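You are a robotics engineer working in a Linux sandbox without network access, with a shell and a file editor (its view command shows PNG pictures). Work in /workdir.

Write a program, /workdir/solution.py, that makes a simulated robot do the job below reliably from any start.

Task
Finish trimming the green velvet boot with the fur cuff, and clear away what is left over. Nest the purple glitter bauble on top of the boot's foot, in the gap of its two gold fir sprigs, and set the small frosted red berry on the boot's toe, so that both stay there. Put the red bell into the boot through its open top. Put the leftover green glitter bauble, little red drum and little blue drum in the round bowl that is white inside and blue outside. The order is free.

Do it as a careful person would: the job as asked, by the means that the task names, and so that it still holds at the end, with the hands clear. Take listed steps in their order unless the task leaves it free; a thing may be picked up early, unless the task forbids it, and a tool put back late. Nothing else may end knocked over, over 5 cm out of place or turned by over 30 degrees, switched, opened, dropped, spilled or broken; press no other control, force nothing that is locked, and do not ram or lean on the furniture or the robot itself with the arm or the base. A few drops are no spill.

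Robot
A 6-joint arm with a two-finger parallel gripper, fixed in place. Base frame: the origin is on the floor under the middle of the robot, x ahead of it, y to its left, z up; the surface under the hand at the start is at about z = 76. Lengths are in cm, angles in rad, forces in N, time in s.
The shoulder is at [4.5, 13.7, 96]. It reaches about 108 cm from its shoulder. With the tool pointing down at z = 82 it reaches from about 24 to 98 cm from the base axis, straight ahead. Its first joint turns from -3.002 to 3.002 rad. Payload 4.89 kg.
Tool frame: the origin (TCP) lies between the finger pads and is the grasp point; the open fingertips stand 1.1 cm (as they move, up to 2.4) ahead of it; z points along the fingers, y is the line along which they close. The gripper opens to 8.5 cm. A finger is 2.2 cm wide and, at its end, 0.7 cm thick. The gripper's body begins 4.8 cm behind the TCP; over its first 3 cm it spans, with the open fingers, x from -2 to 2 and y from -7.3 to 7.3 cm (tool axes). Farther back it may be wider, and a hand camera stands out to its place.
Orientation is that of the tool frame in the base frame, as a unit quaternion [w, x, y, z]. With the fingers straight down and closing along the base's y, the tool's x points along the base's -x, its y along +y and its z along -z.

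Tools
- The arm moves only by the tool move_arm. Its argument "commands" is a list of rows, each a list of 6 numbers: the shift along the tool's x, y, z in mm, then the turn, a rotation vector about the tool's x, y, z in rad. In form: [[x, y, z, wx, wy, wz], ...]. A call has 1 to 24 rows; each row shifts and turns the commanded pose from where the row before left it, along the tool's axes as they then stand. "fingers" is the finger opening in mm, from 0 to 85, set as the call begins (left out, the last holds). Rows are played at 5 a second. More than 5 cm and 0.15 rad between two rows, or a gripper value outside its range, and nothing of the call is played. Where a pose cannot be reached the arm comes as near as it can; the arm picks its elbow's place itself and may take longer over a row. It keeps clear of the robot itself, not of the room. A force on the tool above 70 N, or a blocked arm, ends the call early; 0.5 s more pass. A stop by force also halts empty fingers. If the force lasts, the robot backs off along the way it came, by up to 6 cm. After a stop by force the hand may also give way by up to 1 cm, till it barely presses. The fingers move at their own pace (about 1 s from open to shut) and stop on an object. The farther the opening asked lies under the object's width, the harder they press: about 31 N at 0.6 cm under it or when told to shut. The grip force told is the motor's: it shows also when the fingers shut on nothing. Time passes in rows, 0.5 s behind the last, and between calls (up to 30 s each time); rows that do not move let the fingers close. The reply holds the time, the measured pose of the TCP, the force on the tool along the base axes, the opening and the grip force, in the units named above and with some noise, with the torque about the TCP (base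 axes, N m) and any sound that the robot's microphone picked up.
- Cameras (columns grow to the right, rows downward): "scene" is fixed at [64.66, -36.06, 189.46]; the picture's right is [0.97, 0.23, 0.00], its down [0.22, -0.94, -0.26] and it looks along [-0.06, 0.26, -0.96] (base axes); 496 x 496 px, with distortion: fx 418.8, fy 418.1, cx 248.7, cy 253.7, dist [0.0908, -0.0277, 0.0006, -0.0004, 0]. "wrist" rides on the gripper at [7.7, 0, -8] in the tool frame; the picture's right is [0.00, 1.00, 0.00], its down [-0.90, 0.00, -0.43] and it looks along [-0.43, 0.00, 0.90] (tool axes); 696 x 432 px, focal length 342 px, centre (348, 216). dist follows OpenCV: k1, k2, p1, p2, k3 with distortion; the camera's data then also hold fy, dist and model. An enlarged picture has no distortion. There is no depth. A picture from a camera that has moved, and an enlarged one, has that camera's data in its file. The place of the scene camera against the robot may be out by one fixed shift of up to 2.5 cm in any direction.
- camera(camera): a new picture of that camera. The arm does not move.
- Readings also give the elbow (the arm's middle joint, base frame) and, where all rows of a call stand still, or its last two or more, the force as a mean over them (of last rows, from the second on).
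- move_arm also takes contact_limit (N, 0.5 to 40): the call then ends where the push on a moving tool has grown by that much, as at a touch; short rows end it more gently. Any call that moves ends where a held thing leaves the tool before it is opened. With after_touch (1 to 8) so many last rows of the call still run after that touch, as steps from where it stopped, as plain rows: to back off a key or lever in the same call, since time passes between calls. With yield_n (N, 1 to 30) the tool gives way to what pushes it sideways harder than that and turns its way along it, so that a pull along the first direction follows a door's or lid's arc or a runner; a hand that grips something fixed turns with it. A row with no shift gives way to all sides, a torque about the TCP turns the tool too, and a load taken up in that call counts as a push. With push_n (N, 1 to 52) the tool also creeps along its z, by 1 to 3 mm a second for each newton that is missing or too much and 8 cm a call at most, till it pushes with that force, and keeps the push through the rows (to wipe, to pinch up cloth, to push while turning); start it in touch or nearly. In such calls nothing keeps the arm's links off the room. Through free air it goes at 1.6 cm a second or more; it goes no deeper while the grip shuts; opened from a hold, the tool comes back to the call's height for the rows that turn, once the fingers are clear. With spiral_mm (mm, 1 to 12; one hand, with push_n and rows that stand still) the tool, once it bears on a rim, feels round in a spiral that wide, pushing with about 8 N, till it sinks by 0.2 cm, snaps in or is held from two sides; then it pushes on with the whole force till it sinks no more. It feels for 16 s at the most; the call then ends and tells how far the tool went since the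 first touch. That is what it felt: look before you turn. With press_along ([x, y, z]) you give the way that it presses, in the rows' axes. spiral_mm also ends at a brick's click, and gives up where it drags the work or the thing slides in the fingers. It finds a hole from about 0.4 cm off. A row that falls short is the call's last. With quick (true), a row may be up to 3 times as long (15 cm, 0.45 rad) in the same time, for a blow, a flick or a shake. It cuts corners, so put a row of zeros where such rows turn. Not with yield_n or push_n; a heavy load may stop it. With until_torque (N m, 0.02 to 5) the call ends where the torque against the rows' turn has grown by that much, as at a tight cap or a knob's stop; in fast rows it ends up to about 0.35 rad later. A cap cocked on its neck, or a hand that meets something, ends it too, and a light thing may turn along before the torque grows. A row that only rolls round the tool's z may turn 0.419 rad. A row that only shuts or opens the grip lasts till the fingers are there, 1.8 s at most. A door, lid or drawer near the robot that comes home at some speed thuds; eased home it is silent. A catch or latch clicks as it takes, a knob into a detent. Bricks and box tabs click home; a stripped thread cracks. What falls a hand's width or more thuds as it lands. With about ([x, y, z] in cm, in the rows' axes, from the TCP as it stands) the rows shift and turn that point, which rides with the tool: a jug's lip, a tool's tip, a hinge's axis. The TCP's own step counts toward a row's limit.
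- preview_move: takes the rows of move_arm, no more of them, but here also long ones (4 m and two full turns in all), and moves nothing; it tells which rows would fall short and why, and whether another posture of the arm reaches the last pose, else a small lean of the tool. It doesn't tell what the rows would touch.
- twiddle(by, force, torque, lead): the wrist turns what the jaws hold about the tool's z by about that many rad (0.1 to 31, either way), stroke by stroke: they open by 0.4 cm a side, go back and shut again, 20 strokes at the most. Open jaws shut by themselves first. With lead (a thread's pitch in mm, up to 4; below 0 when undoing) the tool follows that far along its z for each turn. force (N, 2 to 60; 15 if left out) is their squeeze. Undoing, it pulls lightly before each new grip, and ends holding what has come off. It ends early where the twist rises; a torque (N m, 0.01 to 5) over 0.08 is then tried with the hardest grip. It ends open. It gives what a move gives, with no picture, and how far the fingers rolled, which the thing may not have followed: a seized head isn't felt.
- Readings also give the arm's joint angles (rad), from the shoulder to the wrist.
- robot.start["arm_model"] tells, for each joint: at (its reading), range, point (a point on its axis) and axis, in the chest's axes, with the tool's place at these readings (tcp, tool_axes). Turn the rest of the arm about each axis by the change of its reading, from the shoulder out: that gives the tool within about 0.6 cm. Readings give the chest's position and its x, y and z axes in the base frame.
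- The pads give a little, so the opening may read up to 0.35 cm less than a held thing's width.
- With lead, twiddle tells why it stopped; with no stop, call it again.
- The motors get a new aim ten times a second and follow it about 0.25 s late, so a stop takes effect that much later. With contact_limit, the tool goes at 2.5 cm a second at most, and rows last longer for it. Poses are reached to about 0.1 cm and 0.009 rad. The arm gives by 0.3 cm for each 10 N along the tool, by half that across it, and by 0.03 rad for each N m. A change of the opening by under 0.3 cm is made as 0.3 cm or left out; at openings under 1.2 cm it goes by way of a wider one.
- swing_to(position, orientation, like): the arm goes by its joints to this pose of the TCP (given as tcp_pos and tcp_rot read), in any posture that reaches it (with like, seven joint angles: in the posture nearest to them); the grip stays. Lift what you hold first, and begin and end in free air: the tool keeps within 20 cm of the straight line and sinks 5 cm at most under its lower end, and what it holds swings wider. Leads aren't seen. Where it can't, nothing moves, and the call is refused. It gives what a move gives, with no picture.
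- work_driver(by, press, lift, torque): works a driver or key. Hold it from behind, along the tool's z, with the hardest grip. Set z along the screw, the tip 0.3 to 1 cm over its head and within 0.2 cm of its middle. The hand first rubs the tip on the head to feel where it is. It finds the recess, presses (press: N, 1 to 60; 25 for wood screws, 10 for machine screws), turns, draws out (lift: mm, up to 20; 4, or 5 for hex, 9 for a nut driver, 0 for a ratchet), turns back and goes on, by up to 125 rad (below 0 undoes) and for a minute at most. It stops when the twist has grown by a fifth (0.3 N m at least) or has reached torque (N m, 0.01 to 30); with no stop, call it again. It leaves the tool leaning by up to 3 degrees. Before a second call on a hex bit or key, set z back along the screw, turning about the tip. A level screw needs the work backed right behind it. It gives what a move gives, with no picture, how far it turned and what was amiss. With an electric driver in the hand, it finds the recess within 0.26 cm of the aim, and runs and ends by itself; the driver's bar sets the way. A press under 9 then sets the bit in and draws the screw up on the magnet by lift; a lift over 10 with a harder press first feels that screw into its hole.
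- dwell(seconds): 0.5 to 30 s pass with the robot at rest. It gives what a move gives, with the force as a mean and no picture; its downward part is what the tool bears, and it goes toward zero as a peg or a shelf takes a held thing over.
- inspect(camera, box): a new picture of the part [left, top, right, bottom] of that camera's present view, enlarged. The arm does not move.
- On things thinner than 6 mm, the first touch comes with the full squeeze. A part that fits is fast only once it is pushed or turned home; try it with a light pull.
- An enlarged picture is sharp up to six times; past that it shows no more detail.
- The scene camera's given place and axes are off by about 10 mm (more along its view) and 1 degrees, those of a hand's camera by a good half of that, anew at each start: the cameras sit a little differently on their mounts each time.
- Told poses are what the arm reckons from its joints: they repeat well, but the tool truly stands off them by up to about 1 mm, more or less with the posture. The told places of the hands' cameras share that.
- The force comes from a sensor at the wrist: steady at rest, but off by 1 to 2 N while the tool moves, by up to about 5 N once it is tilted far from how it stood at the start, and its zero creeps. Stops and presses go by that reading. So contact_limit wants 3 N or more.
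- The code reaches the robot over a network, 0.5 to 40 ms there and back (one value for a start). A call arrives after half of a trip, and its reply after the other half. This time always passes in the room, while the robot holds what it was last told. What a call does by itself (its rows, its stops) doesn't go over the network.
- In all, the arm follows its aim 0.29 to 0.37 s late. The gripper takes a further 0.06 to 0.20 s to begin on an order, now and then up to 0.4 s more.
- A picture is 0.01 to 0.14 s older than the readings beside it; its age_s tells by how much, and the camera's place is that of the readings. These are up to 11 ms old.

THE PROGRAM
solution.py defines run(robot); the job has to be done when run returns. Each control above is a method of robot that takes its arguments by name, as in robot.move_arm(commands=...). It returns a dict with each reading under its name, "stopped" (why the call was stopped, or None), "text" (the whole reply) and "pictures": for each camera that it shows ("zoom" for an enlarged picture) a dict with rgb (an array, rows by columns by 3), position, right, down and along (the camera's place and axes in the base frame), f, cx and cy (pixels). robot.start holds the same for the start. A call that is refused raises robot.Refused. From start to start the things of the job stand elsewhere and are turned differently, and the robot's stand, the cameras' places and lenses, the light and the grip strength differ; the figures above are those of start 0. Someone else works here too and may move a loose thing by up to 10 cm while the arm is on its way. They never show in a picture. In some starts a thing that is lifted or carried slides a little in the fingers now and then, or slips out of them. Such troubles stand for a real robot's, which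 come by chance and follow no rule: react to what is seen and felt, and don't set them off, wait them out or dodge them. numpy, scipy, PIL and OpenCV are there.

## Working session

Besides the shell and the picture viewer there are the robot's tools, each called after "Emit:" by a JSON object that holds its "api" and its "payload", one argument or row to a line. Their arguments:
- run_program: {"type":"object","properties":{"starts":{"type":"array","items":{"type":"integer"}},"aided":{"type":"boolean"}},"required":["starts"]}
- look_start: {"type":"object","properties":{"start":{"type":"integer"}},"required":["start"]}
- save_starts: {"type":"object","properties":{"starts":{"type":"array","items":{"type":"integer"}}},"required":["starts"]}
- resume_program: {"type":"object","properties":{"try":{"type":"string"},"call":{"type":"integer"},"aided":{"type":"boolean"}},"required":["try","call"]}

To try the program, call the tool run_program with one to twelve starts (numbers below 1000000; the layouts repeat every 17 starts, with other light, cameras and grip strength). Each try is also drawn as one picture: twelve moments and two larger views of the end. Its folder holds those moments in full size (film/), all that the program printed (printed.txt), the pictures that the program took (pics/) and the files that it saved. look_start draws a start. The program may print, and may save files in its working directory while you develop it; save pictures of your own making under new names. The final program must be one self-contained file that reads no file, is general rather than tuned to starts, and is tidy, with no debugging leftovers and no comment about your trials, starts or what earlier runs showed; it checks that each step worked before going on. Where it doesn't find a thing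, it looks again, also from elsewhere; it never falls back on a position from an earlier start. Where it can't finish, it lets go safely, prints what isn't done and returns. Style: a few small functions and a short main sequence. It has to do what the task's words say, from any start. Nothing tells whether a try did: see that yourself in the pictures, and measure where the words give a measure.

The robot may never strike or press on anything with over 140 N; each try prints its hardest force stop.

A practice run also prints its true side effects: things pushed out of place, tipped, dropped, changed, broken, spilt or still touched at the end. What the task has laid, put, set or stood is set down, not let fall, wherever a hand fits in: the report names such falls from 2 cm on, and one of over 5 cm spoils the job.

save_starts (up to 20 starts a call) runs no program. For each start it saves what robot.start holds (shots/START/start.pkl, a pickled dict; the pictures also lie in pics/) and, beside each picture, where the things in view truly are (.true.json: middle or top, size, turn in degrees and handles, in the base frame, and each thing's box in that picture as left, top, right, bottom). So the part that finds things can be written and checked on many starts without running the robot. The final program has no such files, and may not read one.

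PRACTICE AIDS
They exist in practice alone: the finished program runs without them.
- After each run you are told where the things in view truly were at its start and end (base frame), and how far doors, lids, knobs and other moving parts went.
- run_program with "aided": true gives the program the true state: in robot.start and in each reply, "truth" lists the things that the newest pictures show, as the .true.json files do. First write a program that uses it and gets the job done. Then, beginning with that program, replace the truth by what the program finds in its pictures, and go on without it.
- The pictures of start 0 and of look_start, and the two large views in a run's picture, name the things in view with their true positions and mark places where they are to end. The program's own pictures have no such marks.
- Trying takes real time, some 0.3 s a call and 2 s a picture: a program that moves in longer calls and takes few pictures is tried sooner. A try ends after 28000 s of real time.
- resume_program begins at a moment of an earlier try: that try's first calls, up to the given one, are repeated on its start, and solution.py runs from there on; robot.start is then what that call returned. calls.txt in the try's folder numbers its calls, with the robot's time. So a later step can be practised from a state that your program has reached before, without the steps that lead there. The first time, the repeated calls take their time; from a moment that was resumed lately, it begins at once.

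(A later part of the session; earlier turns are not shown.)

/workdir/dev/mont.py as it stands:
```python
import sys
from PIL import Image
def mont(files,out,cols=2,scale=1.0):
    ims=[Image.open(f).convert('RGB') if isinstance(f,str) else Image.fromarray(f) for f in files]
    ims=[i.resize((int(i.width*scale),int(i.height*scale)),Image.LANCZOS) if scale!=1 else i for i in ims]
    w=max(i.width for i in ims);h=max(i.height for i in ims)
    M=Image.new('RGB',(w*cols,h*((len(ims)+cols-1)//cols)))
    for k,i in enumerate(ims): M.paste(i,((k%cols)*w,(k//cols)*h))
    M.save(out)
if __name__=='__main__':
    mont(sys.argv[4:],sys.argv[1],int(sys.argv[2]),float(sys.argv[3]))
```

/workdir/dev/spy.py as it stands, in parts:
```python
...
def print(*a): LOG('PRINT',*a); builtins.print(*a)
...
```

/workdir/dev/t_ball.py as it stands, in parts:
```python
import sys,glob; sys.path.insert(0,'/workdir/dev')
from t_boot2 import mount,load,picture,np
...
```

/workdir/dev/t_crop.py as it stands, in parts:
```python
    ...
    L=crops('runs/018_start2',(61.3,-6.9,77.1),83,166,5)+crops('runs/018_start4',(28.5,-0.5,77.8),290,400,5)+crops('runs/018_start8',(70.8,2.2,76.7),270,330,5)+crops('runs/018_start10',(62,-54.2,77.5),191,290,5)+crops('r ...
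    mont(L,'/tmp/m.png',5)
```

Emit:
{"api": "run_program", "payload": {
  "starts": [179,180,181,182,183,184,185,186]
}}

```text
start 179: the program ran to its end; ended at 297 s after 228 calls; force stops 0; side effects: none; picture: runs/021_start179/film.png
truly, at the start (base frame, cm): glitter bauble middle [31.1, 9.6, 77.5], turned 68.0 degrees; gap between the sprigs top [88.5, -11.2, 82.0], turned -105.0 degrees; frosted craft berry middle [63.9, -3.8, 76.8], turned -150.0 degrees; boot toe top [87.2, -13.9, 82.0], turned -105.0 degrees; bell ornament middle [89.9, -38.5, 77.7], turned 125.0 degrees; velvet boot ornament middle [89.4, -7.2, 82.6], turned -105.0 degrees; drum ornament middle [60.1, 25.9, 77.3], turned 16.0 degrees; cereal bowl middle [41.2, -42.3, 78.7], turned 92.0 degrees; drum ornament middle [67.8, -9.7, 77.3], turned -178.0 degrees; glitter bauble middle [39.7, 13.0, 77.5], turned -3.0 degrees; hot glue stick middle [69.7, -35.7, 83.4], turned 11.0 degrees; glue gun middle [70.8, -35.5, 80.0], turned 11.0 degrees; glue gun trigger middle [71.4, -35.4, 78.8], turned to -0.0 degrees (shut 0.0, open 20.0)
truly, at the end (base frame, cm): glitter bauble middle [89.0, -11.7, 83.5], turned 57.0 degrees; gap between the sprigs top [88.5, -11.2, 82.0], turned -105.0 degrees; frosted craft berry middle [87.2, -14.9, 82.8], turned -115.0 degrees; boot toe top [87.2, -13.9, 82.0], turned -105.0 degrees; bell ornament middle [91.6, -4.5, 78.1], turned 108.0 degrees; velvet boot ornament middle [89.4, -7.2, 82.6], turned -105.0 degrees; drum ornament middle [41.3, -44.4, 78.1], turned 35.0 degrees; cereal bowl middle [41.0, -42.6, 78.7], turned 91.0 degrees; drum ornament middle [39.4, -41.9, 78.1], turned -145.0 degrees; glitter bauble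 middle [42.8, -41.4, 78.5], turned 46.0 degrees; gold fir sprig middle [92.1, -10.9, 83.6], turned -105.0 degrees; gold fir sprig middle [84.0, -10.6, 83.4], turned -105.0 degrees; fill light switch middle [108.3, -8.1, 78.8], turned to 12.0 degrees (shut -12.0, open 12.0); wooden star middle [76.5, -20.4, 76.5], turned -158.0 degrees; wooden star middle [72.2, -24.4, 76.5], turned -170.0 degrees; glue gun stand middle [76.9, -34.3, 76.7], turned to -0.0 degrees (shut 55.0, open 0.0)
truly, parts that move: glue gun trigger turns from 0 (shut) to 20 (open) degrees: -0 at the start, -0 to -0 on the way, -0 at the end; glue gun switch turns from -12 (shut) to 12 (open) degrees: 12 at the start, 12 to 12 on the way, 12 at the end; fill light switch turns from -12 (shut) to 12 (open) degrees: 12 at the start, 12 to 12 on the way, 12 at the end; glue gun stand turns from 55 (shut) to 0 (open) degrees: -0 at the start, -0 to -0 on the way, -0 at the end; glue gun feed collar slides from 0 (shut) to 4 (open) mm: -0 at the start, -0 to -0 on the way, -0 at the end
Done: the boot is trimmed and the leftovers are in the bowl.

start 180: the program ran to its end; ended at 285 s after 242 calls; force stops 0; side effects: none; picture: runs/021_start180/film.png
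truly, at the start (base frame, cm): glitter bauble middle [28.3, -27.6, 77.5], turned -38.0 degrees; gap between the sprigs top [62.5, -48.0, 82.0], turned 51.0 degrees; frosted craft berry middle [31.6, -66.7, 76.8], turned 176.0 degrees; boot toe top [64.8, -46.1, 82.0], turned 51.0 degrees; bell ornament middle [55.0, -74.4, 77.7], turned 118.0 degrees; velvet boot ornament middle [60.0, -51.3, 82.6], turned 51.0 degrees; drum ornament middle [66.8, -30.5, 77.3], turned -169.0 degrees; cereal bowl middle [11.5, -48.8, 78.7], turned -157.0 degrees; drum ornament middle [38.4, -53.7, 77.3], turned -33.0 degrees; glitter bauble middle [32.2, -32.2, 77.5], turned -159.0 degrees; gold fir sprig middle [59.0, -46.8, 83.6], turned 51.0 degrees; gold fir sprig middle [66.3, -50.4, 83.4], turned 51.0 degrees
truly, at the end (base frame, cm): glitter bauble middle [62.2, -47.6, 83.5], turned -157.0 degrees; gap between the sprigs top [62.5, -48.0, 82.0], turned 51.0 degrees; frosted craft berry middle [65.4, -45.4, 82.8], turned 32.0 degrees; boot toe top [64.8, -46.1, 82.0], turned 51.0 degrees; bell ornament middle [58.3, -56.2, 78.2], turned 131.0 degrees; velvet boot ornament middle [60.1, -51.3, 82.6], turned 51.0 degrees; drum ornament middle [10.6, -50.3, 78.1], turned -166.0 degrees; cereal bowl middle [11.4, -48.7, 78.7], turned -155.0 degrees; drum ornament middle [10.3, -47.3, 78.1], turned 2.0 degrees; glitter bauble middle [13.2, -48.8, 78.4], turned 5.0 degrees; gold fir sprig middle [59.0, -46.8, 83.6], turned 51.0 degrees; gold fir sprig middle [66.4, -50.4, 83.4], turned 51.0 degrees; velvet offcut middle [79.8, -34.8, 76.1], its own corners [[71.7, -40.9, 76.1], [86.5, -41.8, 76.1], [87.7, -29.1, 76.1], [72.9, -28.2, 76.2]], 100% lying open; wooden star middle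 [43.2, -72.0, 76.5], turned 157.0 degrees; wooden star middle [37.4, -71.9, 76.5], turned 145.0 degrees; drums drawer middle [101.7, -50.6, 86.8], slid to 0.0 (shut 0.0, open 11.5)
truly, parts that move: glue gun switch turns from -12 (shut) to 12 (open) degrees: 12 at the start, 12 to 12 on the way, 12 at the end; glue gun trigger turns from 0 (shut) to 20 (open) degrees: -0 at the start, -0 to -0 on the way, -0 at the end; drums drawer slides from 0 (shut) to 115 (open) mm: 0 at the start, 0 to 0 on the way, 0 at the end; baubles drawer slides from 0 (shut) to 115 (open) mm: 0 at the start, 0 to 0 on the way, 0 at the end; fill light switch turns from -12 (shut) to 12 (open) degrees: 12 at the start, 12 to 12 on the way, 12 at the end; glue gun stand turns from 55 (shut) to 0 (open) degrees: -0 at the start, -0 to -0 on the way, -0 at the end
Done: the boot is trimmed and the leftovers are in the bowl.

start 181: the program ran to its end; ended at 275 s after 226 calls; force stops 0; side effects: none; picture: runs/021_start181/film.png
truly, at the start (base frame, cm): glitter bauble middle [40.7, 1.1, 77.5], turned -64.0 degrees; gap between the sprigs top [89.6, 19.2, 82.0], turned -150.0 degrees; frosted craft berry middle [65.3, -9.4, 76.8], turned 130.0 degrees; boot toe top [86.8, 18.2, 82.0], turned -150.0 degrees; bell ornament middle [101.0, -12.8, 77.7], turned 175.0 degrees; velvet boot ornament middle [93.1, 21.4, 82.6], turned -150.0 degrees; drum ornament middle [72.1, 26.8, 77.3], turned 159.0 degrees; cereal bowl middle [35.0, -13.2, 78.7], turned 155.0 degrees; drum ornament middle [67.3, 23.7, 77.3], turned -20.0 degrees; glitter bauble middle [43.3, 37.1, 77.5], turned 46.0 degrees
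truly, at the end (base frame, cm): glitter bauble middle [89.8, 18.5, 83.5], turned 7.0 degrees; gap between the sprigs top [89.7, 19.2, 82.0], turned -150.0 degrees; frosted craft berry middle [86.0, 17.8, 82.8], turned -159.0 degrees; boot toe top [86.8, 18.2, 82.0], turned -150.0 degrees; bell ornament middle [98.6, 22.7, 78.2], turned 122.0 degrees; velvet boot ornament middle [93.1, 21.4, 82.6], turned -150.0 degrees; cereal bowl middle [34.9, -13.4, 78.7], turned 156.0 degrees; gold fir sprig middle [92.5, 16.9, 83.6], turned -150.0 degrees; gold fir sprig middle [86.9, 22.8, 83.4], turned -150.0 degrees; fill light switch middle [108.3, 6.9, 78.8], turned to 12.0 degrees (shut -12.0, open 12.0); wooden star middle [76.5, -5.4, 76.5], turned -158.0 degrees; drums drawer middle [102.7, 51.1, 86.8], slid to 0.0 (shut 0.0, open 11.5); wooden star middle [72.2, -9.4, 76.5], turned -170.0 degrees; velvet offcut middle [76.1, 46.8, 76.1], its own corners [[74.6, 36.8, 76.1], [85.7, 46.6, 76.1], [77.6, 56.4, 76.1], [66.5, 46.6, 76.2]], 100% lying open; baubles drawer middle [102.7, 51.1, 79.2], slid to 0.0 (shut 0.0, open 11.5)
truly, parts that move: fill light switch turns from -12 (shut) to 12 (open) degrees: 12 at the start, 12 to 12 on the way, 12 at the end; drums drawer slides from 0 (shut) to 115 (open) mm: 0 at the start, 0 to 0 on the way, 0 at the end; baubles drawer slides from 0 (shut) to 115 (open) mm: 0 at the start, 0 to 0 on the way, 0 at the end; glue gun trigger turns from 0 (shut) to 20 (open) degrees: -0 at the start, -0 to -0 on the way, -0 at the end; glue gun switch turns from -12 (shut) to 12 (open) degrees: 12 at the start, 12 to 12 on the way, 12 at the end; glue gun stand turns from 55 (shut) to 0 (open) degrees: -0 at the start, -0 to -0 on the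 way, -0 at the end
Done: the boot is trimmed and the leftovers are in the bowl.

start 182: the program ran to its end; ended at 272 s after 227 calls; force stops 0; side effects: none; picture: runs/021_start182/film.png
truly, at the start (base frame, cm): glitter bauble middle [33.9, -20.3, 77.5], turned 69.0 degrees; gap between the sprigs top [68.0, -49.3, 82.0], turned 147.0 degrees; frosted craft berry middle [56.4, -47.0, 76.8], turned -137.0 degrees; boot toe top [65.9, -47.2, 82.0], turned 147.0 degrees; bell ornament middle [59.1, -79.5, 77.7], turned 105.0 degrees; velvet boot ornament middle [71.6, -51.4, 82.6], turned 147.0 degrees; drum ornament middle [38.4, -45.7, 77.3], turned -25.0 degrees; cereal bowl middle [15.1, -42.4, 78.7], turned -76.0 degrees; drum ornament middle [43.3, -41.6, 77.3], turned -53.0 degrees; glitter bauble middle [38.9, -16.1, 77.5], turned 125.0 degrees
truly, at the end (base frame, cm): glitter bauble middle [67.4, -49.6, 83.5], turned -65.0 degrees; gap between the sprigs top [68.0, -49.3, 82.0], turned 147.0 degrees; frosted craft berry middle [64.9, -46.7, 82.8], turned 169.0 degrees; boot toe top [65.9, -47.2, 82.0], turned 147.0 degrees; bell ornament middle [74.5, -55.7, 78.2], turned 61.0 degrees; velvet boot ornament middle [71.6, -51.4, 82.6], turned 147.0 degrees; drum ornament middle [14.3, -44.2, 78.1], turned 18.0 degrees; cereal bowl middle [14.8, -42.5, 78.7], turned -75.0 degrees; drum ornament middle [13.5, -41.2, 78.1], turned -171.0 degrees; glitter bauble middle [16.7, -42.3, 78.4], turned 3.0 degrees; gold fir sprig middle [67.2, -52.8, 83.6], turned 147.0 degrees; gold fir sprig middle [70.0, -45.2, 83.4], turned 147.0 degrees; velvet offcut middle [79.8, -34.8, 76.1], its own corners [[71.7, -40.9, 76.1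], [86.5, -41.8, 76.1], [87.7, -29.1, 76.1], [72.9, -28.2, 76.2]], 100% lying open; wooden star middle [43.2, -72.0, 76.5], turned 157.0 degrees; drums drawer middle [101.7, -50.6, 86.8], slid to 0.0 (shut 0.0, open 11.5); fill light switch middle [74.4, -85.8, 78.8], turned to 12.0 degrees (shut -12.0, open 12.0)
truly, parts that move: glue gun switch turns from -12 (shut) to 12 (open) degrees: 12 at the start, 12 to 12 on the way, 12 at the end; glue gun trigger turns from 0 (shut) to 20 (open) degrees: -0 at the start, -0 to -0 on the way, -0 at the end; drums drawer slides from 0 (shut) to 115 (open) mm: 0 at the start, 0 to 0 on the way, 0 at the end; fill light switch turns from -12 (shut) to 12 (open) degrees: 12 at the start, 12 to 12 on the way, 12 at the end; glue gun stand turns from 55 (shut) to 0 (open) degrees: -0 at the start, -0 to -0 on the way, -0 at the end; baubles drawer slides from 0 (shut) to 115 (open) mm: 0 at the start, 0 to 0 on the way, 0 at the end
Done: the boot is trimmed and the leftovers are in the bowl.

start 183: the program ran to its end; ended at 315 s after 240 calls; force stops 0; side effects: none; picture: runs/021_start183/film.png
truly, at the start (base frame, cm): glitter bauble middle [15.6, -51.9, 77.5], turned 0.0 degrees; gap between the sprigs top [72.4, -72.5, 82.0], turned 71.0 degrees; frosted craft berry middle [51.3, -69.8, 76.8], turned -70.0 degrees; boot toe top [73.9, -69.9, 82.0], turned 71.0 degrees; bell ornament middle [35.9, -55.1, 77.7], turned 16.0 degrees; velvet boot ornament middle [71.3, -76.5, 82.6], turned 71.0 degrees; drum ornament middle [51.9, -31.5, 77.3], turned 27.0 degrees; cereal bowl middle [2.7, -54.4, 78.7], turned 41.0 degrees; drum ornament middle [59.9, -43.3, 77.3], turned -103.0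 degrees; glitter bauble middle [42.1, -28.2, 77.5], turned 41.0 degrees
truly, at the end (base frame, cm): glitter bauble middle [72.1, -72.1, 83.5], turned -134.0 degrees; gap between the sprigs top [72.4, -72.5, 82.0], turned 71.0 degrees; frosted craft berry middle [74.2, -68.8, 82.7], turned 107.0 degrees; boot toe top [73.9, -69.9, 82.0], turned 71.0 degrees; bell ornament middle [68.3, -82.3, 77.4], turned 29.0 degrees; velvet boot ornament middle [71.3, -76.5, 82.6], turned 71.0 degrees; drum ornament middle [1.5, -55.7, 78.2], turned 5.0 degrees; cereal bowl middle [2.6, -54.3, 78.7], turned 43.0 degrees; drum ornament middle [2.5, -52.5, 78.1], turned 136.0 degrees; glitter bauble middle [4.3, -54.7, 78.8], turned -6.0 degrees; gold fir sprig middle [68.8, -72.6, 83.6], turned 71.0 degrees; gold fir sprig middle [76.9, -73.4, 83.4], turned 71.0 degrees; wooden star middle [43.2, -72.0, 76.5], turned 157.0 degrees; wooden star middle [37.4, -71.9, 76.5], turned 145.0 degrees; drums drawer middle [101.7, -50.6, 86.8], slid to 0.0 (shut 0.0, open 11.5); hot glue stick middle [27.6, -78.0, 83.4], turned -34.0 degrees
truly, parts that move: glue gun switch turns from -12 (shut) to 12 (open) degrees: 12 at the start, 12 to 12 on the way, 12 at the end; glue gun trigger turns from 0 (shut) to 20 (open) degrees: -0 at the start, -0 to -0 on the way, -0 at the end; glue gun stand turns from 55 (shut) to 0 (open) degrees: -0 at the start, -0 to -0 on the way, -0 at the end; drums drawer slides from 0 (shut) to 115 (open) mm: 0 at the start, 0 to 0 on the way, 0 at the end; baubles drawer slides from 0 (shut) to 115 (open) mm: 0 at the start, 0 to 0 on the way, 0 at the end
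Done: the boot is trimmed and the leftovers are in the bowl.

start 184: the program ran to its end; ended at 321 s after 240 calls; force stops 0; side effects: none; picture: runs/021_start184/film.png
truly, at the start (base frame, cm): glitter bauble middle [33.3, -30.1, 77.5], turned -28.0 degrees; gap between the sprigs top [75.7, -55.3, 82.0], turned 32.0 degrees; frosted craft berry middle [31.6, -65.0, 76.8], turned -144.0 degrees; boot toe top [78.5, -54.3, 82.0], turned 32.0 degrees; bell ornament middle [52.3, -74.3, 77.7], turned 155.0 degrees; velvet boot ornament middle [72.3, -57.6, 82.6], turned 32.0 degrees; drum ornament middle [68.6, -23.9, 77.3], turned 137.0 degrees; cereal bowl middle [5.8, -47.7, 78.7], turned -164.0 degrees; drum ornament middle [53.5, -38.0, 77.3], turned 52.0 degrees; glitter bauble middle [44.0, -13.2, 77.5], turned -123.0 degrees
truly, at the end (base frame, cm): glitter bauble middle [75.6, -54.7, 83.5], turned -166.0 degrees; gap between the sprigs top [75.7, -55.3, 82.0], turned 32.0 degrees; frosted craft berry middle [79.0, -53.5, 82.8], turned 62.0 degrees; boot toe top [78.5, -54.3, 82.0], turned 32.0 degrees; bell ornament middle [67.1, -58.5, 77.3], turned -60.0 degrees; velvet boot ornament middle [72.3, -57.6, 82.6], turned 32.0 degrees; drum ornament middle [4.6, -49.2, 78.1], turned 4.0 degrees; cereal bowl middle [5.5, -47.6, 78.7], turned -164.0 degrees; drum ornament middle [4.5, -46.2, 78.1], turned -1.0 degrees; glitter bauble middle [7.4, -47.7, 78.4], turned 1.0 degrees; gold fir sprig middle [72.9, -53.1, 83.6], turned 32.0 degrees; gold fir sprig middle [78.6, -58.8, 83.4], turned 32.0 degrees; velvet offcut middle [83.4, -31.3, 76.1], its own corners [[75.2, -37.4, 76.1], [90.0, -38.3, 76.1], [91.3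, -25.6, 76.1], [76.5, -24.7, 76.2]], 100% lying open; fill light switch middle [78.0, -82.3, 78.8], turned to 12.0 degrees (shut -12.0, open 12.0); wooden star middle [46.8, -68.5, 76.5], turned 157.0 degrees; wooden star middle [40.9, -68.3, 76.5], turned 145.0 degrees
truly, parts that move: glue gun stand turns from 55 (shut) to 0 (open) degrees: -0 at the start, -0 to -0 on the way, -0 at the end; drums drawer slides from 0 (shut) to 115 (open) mm: 0 at the start, 0 to 0 on the way, 0 at the end; baubles drawer slides from 0 (shut) to 115 (open) mm: 0 at the start, 0 to 0 on the way, 0 at the end; fill light switch turns from -12 (shut) to 12 (open) degrees: 12 at the start, 12 to 12 on the way, 12 at the end; glue gun feed collar slides from 0 (shut) to 4 (open) mm: -0 at the start, -0 to -0 on the way, -0 at the end; glue gun trigger turns from 0 (shut) to 20 (open) degrees: -0 at the start, -0 to -0 on the way, -0 at the end; glue gun switch turns from -12 (shut) to 12 (open) degrees: 12 at the start, 12 to 12 on the way, 12 at the end
Done: the boot is trimmed and the leftovers are in the bowl.

start 185: the program ran to its end; ended at 279 s after 228 calls; force stops 0; side effects: none; picture: runs/021_start185/film.png
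truly, at the start (base frame, cm): glitter bauble middle [32.5, 0.5, 77.5], turned -41.0 degrees; gap between the sprigs top [70.8, 12.1, 82.0], turned 85.0 degrees; frosted craft berry middle [68.4, -11.1, 76.8], turned -34.0 degrees; boot toe top [71.7, 14.9, 82.0], turned 85.0 degrees; bell ornament middle [100.9, -14.4, 77.7], turned 133.0 degrees; velvet boot ornament middle [70.7, 8.0, 82.6], turned 85.0 degrees; drum ornament middle [79.5, 16.9, 77.3], turned 154.0 degrees; cereal bowl middle [39.7, -25.6, 78.7], turned 168.0 degrees; drum ornament middle [52.9, 8.1, 77.3], turned -141.0 degrees; glitter bauble middle [49.4, -6.3, 77.5], turned -68.0 degrees; gold fir sprig middle [67.3, 11.1, 83.6], turned 85.0 degrees; gold fir sprig middle [75.4, 12.3, 83.4], turned 85.0 degrees
truly, at the end (base frame, cm): glitter bauble middle [70.4, 12.4, 83.6], turned -119.0 degrees; gap between the sprigs top [70.8, 12.1, 82.0], turned 85.0 degrees; frosted craft berry middle [71.9, 15.8, 82.8], turned 66.0 degrees; boot toe top [71.7, 14.9, 82.0], turned 85.0 degrees; bell ornament middle [71.8, 3.8, 78.1], turned -170.0 degrees; velvet boot ornament middle [70.7, 8.0, 82.6], turned 85.0 degrees; drum ornament middle [40.3, -27.3, 78.1], turned 56.0 degrees; cereal bowl middle [39.6, -25.7, 78.7], turned 169.0 degrees; drum ornament middle [37.9, -25.3, 78.1], turned -135.0 degrees; glitter bauble middle [41.1, -23.9, 78.5], turned 46.0 degrees; gold fir sprig middle [75.4, 12.3, 83.4], turned 85.0 degrees; gold fir sprig middle [67.3, 11.1, 83.6], turned 85.0 degrees; wooden star middle [76.5, -15.4, 76.5], turned -158.0 degrees; velvet offcut middle [76.1, 36.8, 76.1], its own corners [[74.6, 26.8, 76.1], [85.7, 36.6, 76.1], [77.6, 46.4, 76.1], [66.5, 36.6, 76.2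]], 100% lying open; wooden star middle [72.2, -19.4, 76.5], turned -170.0 degrees; fill light switch middle [108.3, -3.1, 78.8], turned to 12.0 degrees (shut -12.0, open 12.0)
truly, parts that move: glue gun switch turns from -12 (shut) to 12 (open) degrees: 12 at the start, 12 to 12 on the way, 12 at the end; glue gun trigger turns from 0 (shut) to 20 (open) degrees: -0 at the start, -0 to -0 on the way, -0 at the end; glue gun stand turns from 55 (shut) to 0 (open) degrees: -0 at the start, -0 to -0 on the way, -0 at the end; fill light switch turns from -12 (shut) to 12 (open) degrees: 12 at the start, 12 to 12 on the way, 12 at the end; baubles drawer slides from 0 (shut) to 115 (open) mm: 0 at the start, 0 to 0 on the way, 0 at the end
Done: the boot is trimmed and the leftovers are in the bowl.

start 186: the program ran to its end; ended at 277 s after 256 calls; force stops 0; side effects: none; picture: runs/021_start186/film.png
truly, at the start (base frame, cm): glitter bauble middle [34.9, -12.2, 77.5], turned -165.0 degrees; gap between the sprigs top [94.5, 12.4, 82.0], turned 179.0 degrees; frosted craft berry middle [57.3, -34.4, 76.8], turned 27.0 degrees; boot toe top [91.6, 13.0, 82.0], turned 179.0 degrees; bell ornament middle [62.7, -25.5, 77.7], turned 2.0 degrees; velvet boot ornament middle [98.6, 12.5, 82.6], turned 179.0 degrees; drum ornament middle [82.1, 8.4, 77.3], turned 76.0 degrees; cereal bowl middle [41.3, -23.7, 78.7], turned 175.0 degrees; drum ornament middle [68.8, -4.1, 77.3], turned -141.0 degrees; glitter bauble middle [30.2, 16.7, 77.5], turned -146.0 degrees
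truly, at the end (base frame, cm): glitter bauble middle [94.0, 11.8, 83.5], turned -21.0 degrees; gap between the sprigs top [94.5, 12.4, 82.0], turned 179.0 degrees; frosted craft berry middle [90.7, 13.2, 82.8], turned 170.0 degrees; boot toe top [91.6, 13.0, 82.0], turned 179.0 degrees; bell ornament middle [105.3, 12.6, 77.4], turned -163.0 degrees; velvet boot ornament middle [98.6, 12.5, 82.6], turned 179.0 degrees; drum ornament middle [41.9, -25.5, 78.1], turned 63.0 degrees; cereal bowl middle [41.1, -23.9, 78.7], turned 175.0 degrees; drum ornament middle [39.3, -23.9, 78.1], turned -126.0 degrees; glitter bauble middle [42.2, -22.3, 78.4], turned 54.0 degrees; gold fir sprig middle [95.7, 9.0, 83.6], turned 179.0 degrees; gold fir sprig middle [94.0, 16.9, 83.4], turned 179.0 degrees; fill light switch middle [108.3, -8.1, 78.8], turned to 12.0 degrees (shut -12.0, open 12.0); drums drawer middle [102.7, 36.1, 86.8], slid to 0.0 (shut 0.0, open 11.5); baubles drawer middle [102.7, 36.1, 79.2], slid to 0.0 (shut 0.0, open 11.5); velvet offcut middle [76.1, 31.8, 76.1], its own corners [[74.6, 21.8, 76.1], [85.7, 31.6, 76.1], [77.6, 41.4, 76.1], [66.5, 31.6, 76.2]], 100% lying open
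truly, parts that move: glue gun trigger turns from 0 (shut) to 20 (open) degrees: -0 at the start, -0 to -0 on the way, -0 at the end; glue gun stand turns from 55 (shut) to 0 (open) degrees: -0 at the start, -0 to -0 on the way, -0 at the end; glue gun switch turns from -12 (shut) to 12 (open) degrees: 12 at the start, 12 to 12 on the way, 12 at the end; fill light switch turns from -12 (shut) to 12 (open) degrees: 12 at the start, 12 to 12 on the way, 12 at the end; drums drawer slides from 0 (shut) to 115 (open) mm: 0 at the start, 0 to 0 on the way, 0 at the end; baubles drawer slides from 0 (shut) to 115 (open) mm: 0 at the start, 0 to 0 on the way, 0 at the end
Done: the boot is trimmed and the leftovers are in the bowl.
```

```bash
cd /workdir && cat > dev/t_end.py <<'E'
import sys,glob,os,cv2,numpy as np; sys.path.insert(0,'/workdir/dev')
from PIL import Image
from mont import mont
L=[]
for r in sorted(sum([glob.glob(a) for a in sys.argv[1:]],[]),key=lambda r:int(r.split('start')[-1])):
    Z=sorted(glob.glob(r+'/pics/*_zoom.png'),key=lambda f:int(os.path.basename(f).split('_')[0]))
    for f in (Z[-3],Z[-1]):
        im=np.array(Image.open(f).convert('RGB')); h,w=im.shape[:2]; im=cv2.resize(im[:,(w-h)//2:(w+h)//2],(200,200),interpolation=cv2.INTER_AREA)
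        cv2.putText(im,r.split('start')[-1],(3,14),0,0.5,(255,255,0),1); L.append(im)
mont(L,'/tmp/m.png',6)
E
python3 dev/t_end.py 'runs/02[01]_*'
```

```text
(no output)
```

View /tmp/m.png

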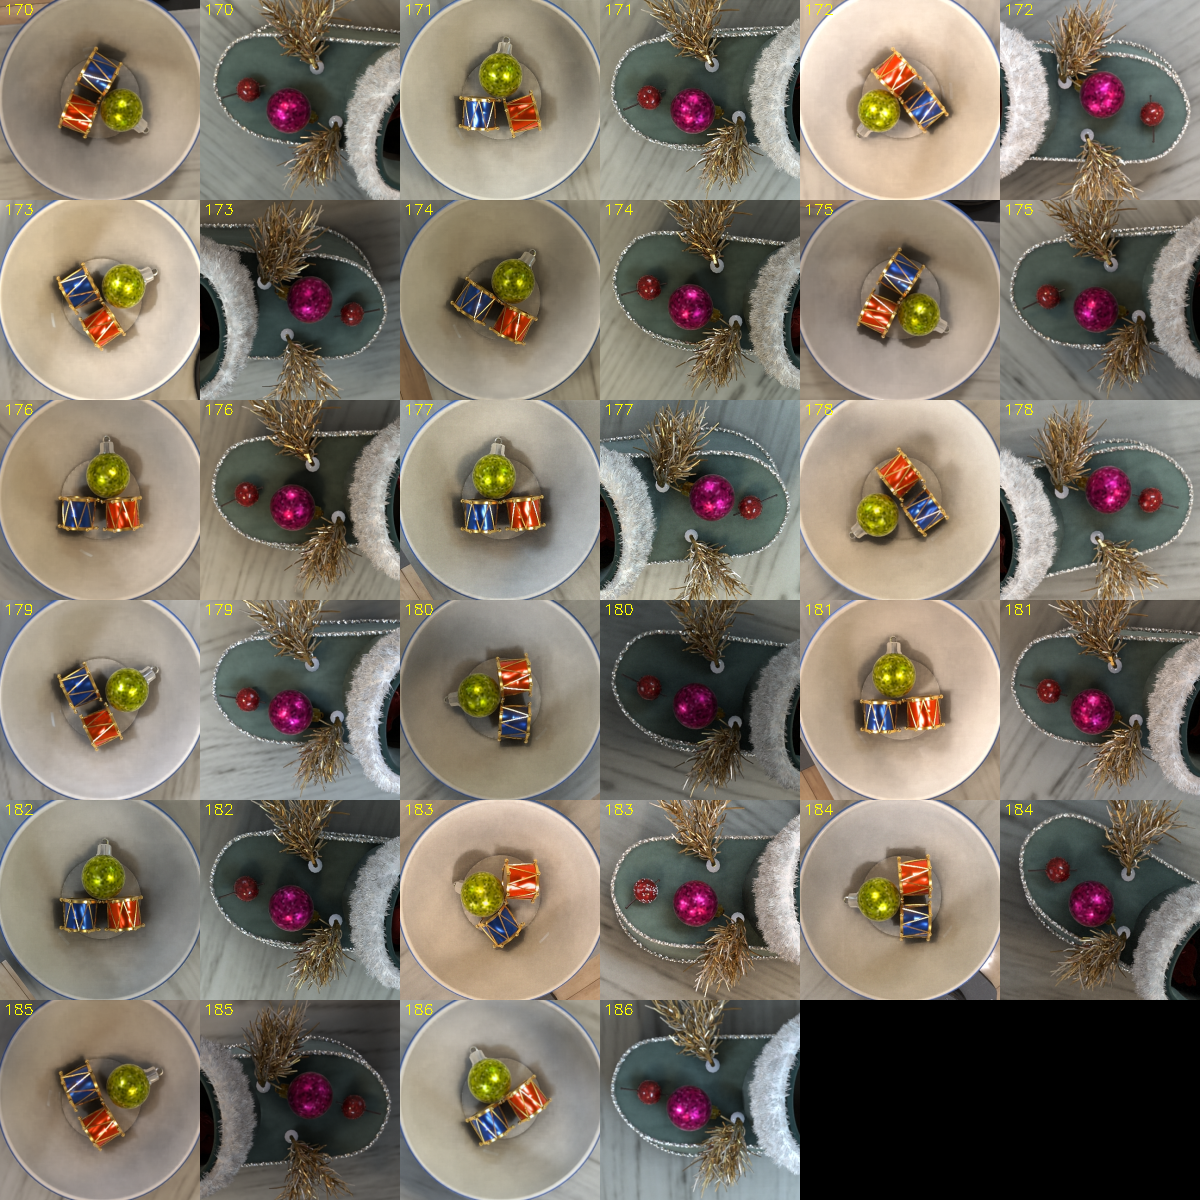

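```bash
cd /workdir && wc -l solution.py && cmp solution.py dev/main_v3.py && grep -nE "open\(|imwrite|pickle|truth|spy|inject|np\.save|np\.load" solution.py; python3 -c "import ast;ast.parse(open('solution.py').read());print('ok')"; cat solution.py | sed -n 1,330p
```

```text
912 solution.py
ok
"""Trims the velvet boot with bauble, berry and bell, and puts the leftover ornaments in the bowl.

The scene camera tells roughly where things are; the hand camera, calibrated on the table's grain,
measures each thing before it is touched and checks it once it has been set down. Lengths are in cm.
"""
from bisect import insort
from collections import namedtuple
from contextlib import suppress
from functools import cached_property
from itertools import combinations

import cv2
import numpy as np
from scipy.ndimage import map_coordinates
from scipy.optimize import least_squares
from scipy.spatial.transform import Rotation

UP = np.array([0.0, 0.0, 1.0])
SHOULDER = np.array([6.0, 0.0, 96.0])
CAMERA = np.array([7.7, 0.0, -8.0])
TABLE = 76.0
TRAVEL = TABLE + 19.5

# Heights of the bowl's floor and brim, and of the boot's foot and rim.
HOLLOW, BRIM, FOOT, RIM = TABLE + 0.8, TABLE + 5.5, TABLE + 6.0, TABLE + 13.0

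# The boot in its own frame, x toward the toe; the sprigs' corners have their height over the foot.
GAP, TOE, MOUTH = (4.1, 0.2, FOOT), (7.0, -0.4, FOOT), (-4.9, -0.15, RIM)
GLUE = [(1.58, 1.45), (3.27, -2.17)]
CORD = [(0, -4.02), (2, -4.03), (6, -3.97), (7, -3.92), (8, -3.75), (9, -3.15), (9.5, -2.5), (9.95, -1.5),
        (10.12, -0.4), (9.75, 0.8), (9, 1.8), (8, 2.5), (7, 2.9), (6, 3.2), (5, 3.33), (4, 3.35)]
OPENING = [(-0.2, 0), (-0.3, 1), (-0.65, 2), (-1.4, 2.9), (-3, 3.35), (-5, 3.6), (-7, 3.45), (-8.3, 2.7), (-9.1, 1.6),
           (-9.3, -1), (-8.7, -2.3), (-7.7, -3.5), (-6, -4.05), (-4, -3.9), (-2.2, -3.6), (-1, -2.6), (-0.4, -1.3)]
SPRIGS = ([(1.6, 1.3, 0.6), (2.7, 1.6, 1.3), (3.55, 2.6, 2.6), (3.7, 3.7, 2.9), (3.6, 3, 1), (4.9, 6, 2), (1, 3, 2.7)],
          [(3.1, -1.8, 0.4), (3.3, -2.5, 1.15), (4.9, -2.9, 1.2), (5.7, -3.3, 1), (6.8, -6, 2.2), (2.7, -5.5, 2.6)])

# Turned shapes: radii along the axis, and the (pitch, height) at which they can come to rest.
BELL = [(2.95, 0.15), (2.1, 0.7), (1.25, 1.05), (-0.1, 1.25), (-0.6, 1.85)], [(-0.4, 1.73), (np.pi / 2, 0.6)]
DRUM = [(-1.05, 1.4), (-0.85, 1.4), (-0.8, 1.1), (0.8, 1.1), (0.85, 1.4), (1.05, 1.4)], [(0, 1.25), (np.pi / 2, 1.1)]

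# A colour is a range of hues and a least saturation; area is that of a thing's coloured patch, fill and gold
# the shares of its disc that have the colour or gold, width what the fingers hold, depth how far past its middle.
GOLD, BLUE, VIVID = (24, 52, 0.42), (208, 255, 0.3), (0, 360, 0.42)
Kind = namedtuple("Kind", "colour area fill gold radius height width depth shape")
KINDS = {"bell": Kind((-12, 9, 0.42), 8.0, 0.65, (0, 0.1), 2.2, 1.95, 3.7, 1.1, BELL),
         "red drum": Kind((7, 24, 0.6), 3.5, 0.36, (0.004, 1), 1.7, 1.25, 2.4, 0.8, DRUM),
         "blue drum": Kind(BLUE, 3.4, 0.3, (0.004, 1), 1.7, 1.25, 2.4, 0.8, DRUM),
         "green bauble": Kind((52, 80, 0.45), 6.3, 1.0, (0, 0.3), 1.5, 1.5, 3.0, 0.8, None),
         "purple bauble": Kind((-55, -14, 0.42), 6.3, 1.0, (0, 0.3), 1.5, 1.5, 3.0, 0.7, None),
         "berry": Kind((-12, 12, 0.42), 1.75, 0.95, (0, 0.1), 0.8, 0.8, 1.6, 0.55, None)}
DRUMHEAD = Kind(GOLD, 4.6, 1.0, (0, 1), 1.3, 1.25, 2.4, 0.8, None)


class Trouble(Exception):
    """A step did not work out."""


class Hopeless(Trouble):
    """A step did not work out, and trying it again at once will not help."""


# ---------------------------------------------------------------- geometry

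def wrap(angle):
    return (angle + np.pi) % (2 * np.pi) - np.pi


def heading(v):
    return np.arctan2(v[..., 1], v[..., 0])


def level(angle):
    return np.stack([np.cos(angle), np.sin(angle), np.zeros_like(angle)], -1)


def spin(angle):
    return Rotation.from_rotvec(np.multiply.outer(angle, UP)).as_matrix()


def apart(a, b):
    """Distance as seen from above."""
    return np.linalg.norm(np.subtract(a, b)[..., :2], axis=-1)


def at_height(point, z):
    return np.multiply(point, [1, 1, 0]) + z * UP


def across(axis):
    """Two directions square to an axis and to each other."""
    return np.linalg.svd([axis])[2][1:]


def grid(*axes):
    return np.stack(np.meshgrid(*axes), -1).reshape(-1, len(axes))


def paired(first, second):
    """Every item of one list with every item of another."""
    return np.concatenate([first] * len(second)), np.repeat(second, len(first))


def placed(points, pose):
    """Points of a thing's own frame in the base frame; pose is (x, y, yaw), or several of them."""
    origin = at_height(pose if np.ndim(pose) == 1 else pose[:, None], 0)
    return np.asarray(points, float) @ np.swapaxes(spin(pose[..., 2]), -1, -2) + origin


def within(point, pose):
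    """A point of the base frame in a thing's own frame."""
    return (point - at_height(pose, 0)) @ spin(pose[2])


def oval(x, y, z, a, b, power=2.0, n=48):
    t = np.linspace(0, 2 * np.pi, n, endpoint=False)
    r = (abs(np.cos(t) / a) ** power + abs(np.sin(t) / b) ** power) ** (-1 / power)
    return level(t) * r[:, None] + [x, y, z]


def inset(outline, z, by):
    """The points of an anticlockwise outline at a height, moved inward."""
    points = np.c_[outline, np.full(len(outline), z)]
    return points + by * level(heading(np.gradient(points, axis=0)) + np.pi / 2)


def surface(name, place):
    """Points on a thing, for keeping the hand clear of it."""
    if name == "boot":
        rings = [oval(0, -0.2, z, 10.3, 3.9, 2.8, 70) for z in (TABLE + 1, TABLE + 3.5, FOOT)]
        rings += [oval(-4.9, -0.15, z, 4.5, 3.7, 2.5, 56) for z in np.arange(FOOT + 1, RIM + 0.1, 1)]
        rings += [oval(-4.7, -0.1, RIM - z, 5.8, 4.8, 2.5, 56) for z in (4, 2.7, 1.4, 0.2)]
        sprigs = [np.linspace(a, b, 6) + FOOT * UP for corners in SPRIGS for a, b in combinations(corners, 2)]
        return placed(np.concatenate(rings + sprigs), place)
    if name == "bowl":
        rings = [oval(0, 0, TABLE + z, r, r) for r, z in ((4.3, 1.8), (5.6, 3.6), (6.45, 5.5))]
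        return placed(np.concatenate(rings), place)
    dome = np.concatenate([oval(0, 0, np.sin(t), np.cos(t), np.cos(t), n=14) for t in (0, 0.6, 1.2)])
    return place + KINDS[name].radius * dome


# ---------------------------------------------------------------- pictures

def blur(image, sigma):
    return cv2.GaussianBlur(np.float32(image), (0, 0), sigma)


def morph(image, operation, radius):
    disc = cv2.getStructuringElement(cv2.MORPH_ELLIPSE, (2 * round(radius) + 1,) * 2)
    return cv2.morphologyEx(np.uint8(image) if image.dtype == bool else image, operation, disc)


def centroid(mask):
    moments = cv2.moments(mask)
    return np.array([moments["m10"], moments["m01"]]) / max(moments["m00"], 1)


class Picture:
    """A picture with its camera; mount corrects the camera's told place and axes."""

    def __init__(self, data, mount=np.zeros(6)):
        axes = np.array([data["right"], data["down"], data["along"]], float).T
        self.origin = data["position"] + axes @ mount[:3]
        self.axes = axes @ Rotation.from_rotvec(mount[3:]).as_matrix()
        self.lens = np.array([[data["f"], 0, data["cx"] - 0.5], [0, data["f"], data["cy"] - 0.5], [0, 0, 1]])
        self.rgb = np.ascontiguousarray(data["rgb"])
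        self.size = np.array(self.rgb.shape[1::-1])

    @cached_property
    def hsv(self):
        return np.moveaxis(cv2.cvtColor(np.float32(self.rgb / 255), cv2.COLOR_RGB2HSV), -1, 0)

    @cached_property
    def logs(self):
        """The logarithms of red, green and blue, whose differences hardly depend on the light."""
        return np.moveaxis(np.log(self.rgb + 12.0), -1, 0)

    @cached_property
    def bare_logs(self):
        """The same with red and purple things painted over in the colours round them."""
        trimmings = morph(self.coloured((-55, 12, 0.42)), cv2.MORPH_DILATE, 3)
        return np.moveaxis(np.log(cv2.inpaint(self.rgb, trimmings, 3, cv2.INPAINT_TELEA) + 12.0), -1, 0)

    def coloured(self, colour):
        (first, last, least), (hue, saturation, value) = colour, self.hsv
        return ((hue - first) % 360 < last - first) & (saturation > least) & (saturation * value > 0.07)

    def pixels(self, points):
        q = (points - self.origin) @ self.axes @ self.lens.T
        return q[..., :2] / np.maximum(q[..., 2:], 0.1)

    def shows(self, points):
        return (abs(self.pixels(points) - self.size / 2) < self.size / 2).all(-1)

    def rays(self, pixels):
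        rays = np.insert(np.asarray(pixels, float), 2, 1, -1) @ np.linalg.inv(self.lens).T @ self.axes.T
        return rays / np.linalg.norm(rays, axis=-1, keepdims=True)

    def on_level(self, pixels, z):
        rays = self.rays(pixels)
        return self.origin + rays * (z - self.origin[2]) / np.minimum(rays[..., 2:], -0.05)

    def scale(self, point):
        """Pixels to the centimetre at a point."""
        return self.lens[0, 0] / max((point - self.origin) @ self.axes[:, 2], 5)

    def sample(self, image, points):
        return map_coordinates(image, np.moveaxis(self.pixels(points), -1, 0)[::-1], order=1, mode="nearest")

    def drawn(self, *bodies):
        """The mask of convex bodies, each given by its corners."""
        mask = np.zeros(self.rgb.shape[:2], np.uint8)
        for corners in bodies:
            cv2.fillConvexPoly(mask, cv2.convexHull(np.int32(self.pixels(corners).round())), 1)
        return mask


def stitched(tiles, size):
    """One picture from enlarged parts of a view, the first of them at the top left."""
    whole = Picture(dict(tiles[0], rgb=np.zeros((size, size, 3), np.uint8)))
    for tile in map(Picture, tiles):
        warp = whole.lens @ np.linalg.inv(tile.lens)
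        cv2.warpAffine(tile.rgb, warp[:2], (size, size), whole.rgb, borderMode=cv2.BORDER_TRANSPARENT)
    return whole


def calibrated(shots):
    """The error of the hand camera's mount, from the table's grain as it shows in several pictures."""
    sift, pairs = cv2.SIFT_create(contrastThreshold=0.01), []
    views = [Picture(shot) for shot in shots]
    marks = [sift.detectAndCompute(cv2.cvtColor(view.rgb, cv2.COLOR_RGB2GRAY), None) for view in views]
    for i, j in combinations(range(len(shots)), 2):
        matches = cv2.BFMatcher().knnMatch(marks[i][1], marks[j][1], k=2)
        matches = [best for best, second in matches if best.distance < 0.8 * second.distance]
        a = np.reshape([marks[i][0][match.queryIdx].pt for match in matches], (-1, 2)) - 0.25
        b = np.reshape([marks[j][0][match.trainIdx].pt for match in matches], (-1, 2)) - 0.25
        agree = apart(views[i].on_level(a, TABLE), views[j].on_level(b, TABLE)) < 3
        pairs.append((i, j, a[agree], b[agree]))

    def misfit(mount):
        seen = [Picture(shot, mount) for shot in shots]
        gaps = [seen[i].on_level(a, TABLE) - seen[j].on_level(b, TABLE) for i, j, a, b in pairs]
        return np.r_[np.concatenate(gaps)[:, :2].ravel(), mount * np.repeat([0.05, 3], 3)]

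    mount = np.zeros(6)
    for scale in (0.5, 0.15, 0.05):
        mount = least_squares(misfit, mount, loss="cauchy", f_scale=scale).x
    return mount


# ---------------------------------------------------------------- finding the boot and the bowl

def boot_marks(view, unit, width):
    """What tells the boot at a sharpness: (image, points high in it, points low in it, their contrast)."""
    red, green, blue = (blur(channel, width * unit / 2) for channel in view.bare_logs)
    light, fur = (red + green + blue) / 3, inset(OPENING, RIM, -min(0.5, 1.5 * width))
    cuff = (light, fur, inset(OPENING, RIM, 1.5 * width), 0.8)
    if width > 0.3:
        velvet, sprigs = inset(CORD, FOOT, 1.2), [(2.6, 4.2, FOOT + 1.5), (4.3, -4.3, FOOT + 1.5)]
        return [cuff, (red - green, sprigs, velvet[[4, 10]], 0.3), (green - red, velvet[2:14], fur[2:14], 0.15)]
    dots, around = (np.concatenate([oval(x, y, FOOT + 0.15, r, r, n=6) for x, y in GLUE])
                    for r in (0.3, 0.4 + 1.5 * width))
    cord, beside = (inset(CORD, FOOT + 0.15, by) for by in (0, 0.2 + 1.5 * width))
    return [cuff, (light, np.r_[cord, dots], np.r_[beside, around], 0.6)]


def bowl_marks(view, unit, width):
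    """What tells the bowl: a dark blue edge between its white inside and the table."""
    red, _, blue = view.logs
    blueness = blur(morph(blue - 1.5 * red, cv2.MORPH_DILATE, width * unit / 2), width * unit / 2)
    edge, inner, outer = (oval(0, 0, BRIM, r, r, n=24) for r in (6.5, 6.3 - 2 * width, 6.7 + 2 * width))
    return [(blueness, edge, inner, 0.3), (blueness, edge, outer, 0.2)]


def agreement(view, marks, poses):
    """How well a thing's marks show at each of the poses, up to 1; the first two are a must."""
    fits = []
    for part in np.array_split(poses, len(poses) // 9000 + 1):
        cues = [np.tanh((view.sample(image, placed(high, part)) - view.sample(image, placed(low, part))) / contrast)
                for image, high, low, contrast in marks]
        cues = [cue.mean(1) - 0.5 * cue.std(1) for cue in cues]
        fits.extend((np.mean(cues, 0) + np.min(cues[:2], 0)) / 2)
    return np.array(fits)


def poses_of(view, name, middle, span):
    """Poses that the boot or the bowl may have within span of a place, as (doubt, pose)."""
    marks, turns, coarsest = (boot_marks, 1, 0.8) if name == "boot" else (bowl_marks, 0, 0.4)
    unit, finest = view.scale(at_height(middle, FOOT)), 0.2 if span > 30 else 0.1
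    stages = [(width, marks(view, unit, width)) for width in (0.8, 0.4, 0.2, 0.1) if finest <= width <= coarsest]
    steps = np.arange(-span, span, 1.5 * coarsest)
    poses = grid(steps + middle[0], steps + middle[1], np.arange(1 + 23 * turns) * np.pi / 12)
    poses = poses[(abs(apart(poses, SHOULDER) - 65) < 47) & view.shows(at_height(poses, FOOT))]
    fits, found = agreement(view, stages[0][1], poses), []
    while len(poses) and len(found) < 8:
        best = poses[fits.argmax()]
        others = (apart(poses, best) > 4) | (abs(wrap(poses[:, 2] - best[2])) > 0.6)
        poses, fits = poses[others], fits[others]
        for width, pairs in stages:
            steps = np.arange(-6, 7) * width / 4
            around = best + grid(steps, steps, np.unique(turns * steps / 4))
            fit = agreement(view, pairs, around)
            best = around[fit.argmax()]
        found.append((0.25 / max(fit.max(), 0.01), best))
    return found


def stands_at(view, name, pose):
    """Whether the boot or the bowl, which the hand may partly hide, still shows a mark just where it was."""
    marks = (boot_marks if name == "boot" else bowl_marks)(view, view.scale(at_height(pose, FOOT)), 0.2)
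    return any(agreement(view, [mark], pose[None])[0] > 0.28 for mark in marks)


# ---------------------------------------------------------------- finding the small things

def solid(view, kind, unit):
    """The mask of a kind's colour with laces and glints filled in and thin streaks taken away."""
    closed = morph(view.coloured(kind.colour), cv2.MORPH_CLOSE, (0.45 if kind.shape is DRUM else 0.2) * unit)
    return closed if kind.shape else morph(closed, cv2.MORPH_OPEN, 0.4 * kind.radius * unit)


def patches_of(view, kind, resting_place):
    """Coloured patches that may be a thing of this kind, as (doubt, place)."""
    own, vivid, found = view.coloured(kind.colour), view.coloured(VIVID), []
    gold, unit = view.coloured(GOLD) & ~own, view.scale(view.on_level(view.size / 2, TABLE))
    _, _, boxes, middles = cv2.connectedComponentsWithStats(solid(view, kind, unit))
    rows, columns = np.indices(own.shape)
    for box, middle in zip(boxes[1:], middles[1:]):
        whole = box[4] > 20 and box[:2].min() > 0 and (box[:2] + box[2:4] < view.size).all()
        place = resting_place(view, middle, kind.height) if whole else None
        if place is None or not 15 < apart(place, SHOULDER) < 115:
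```

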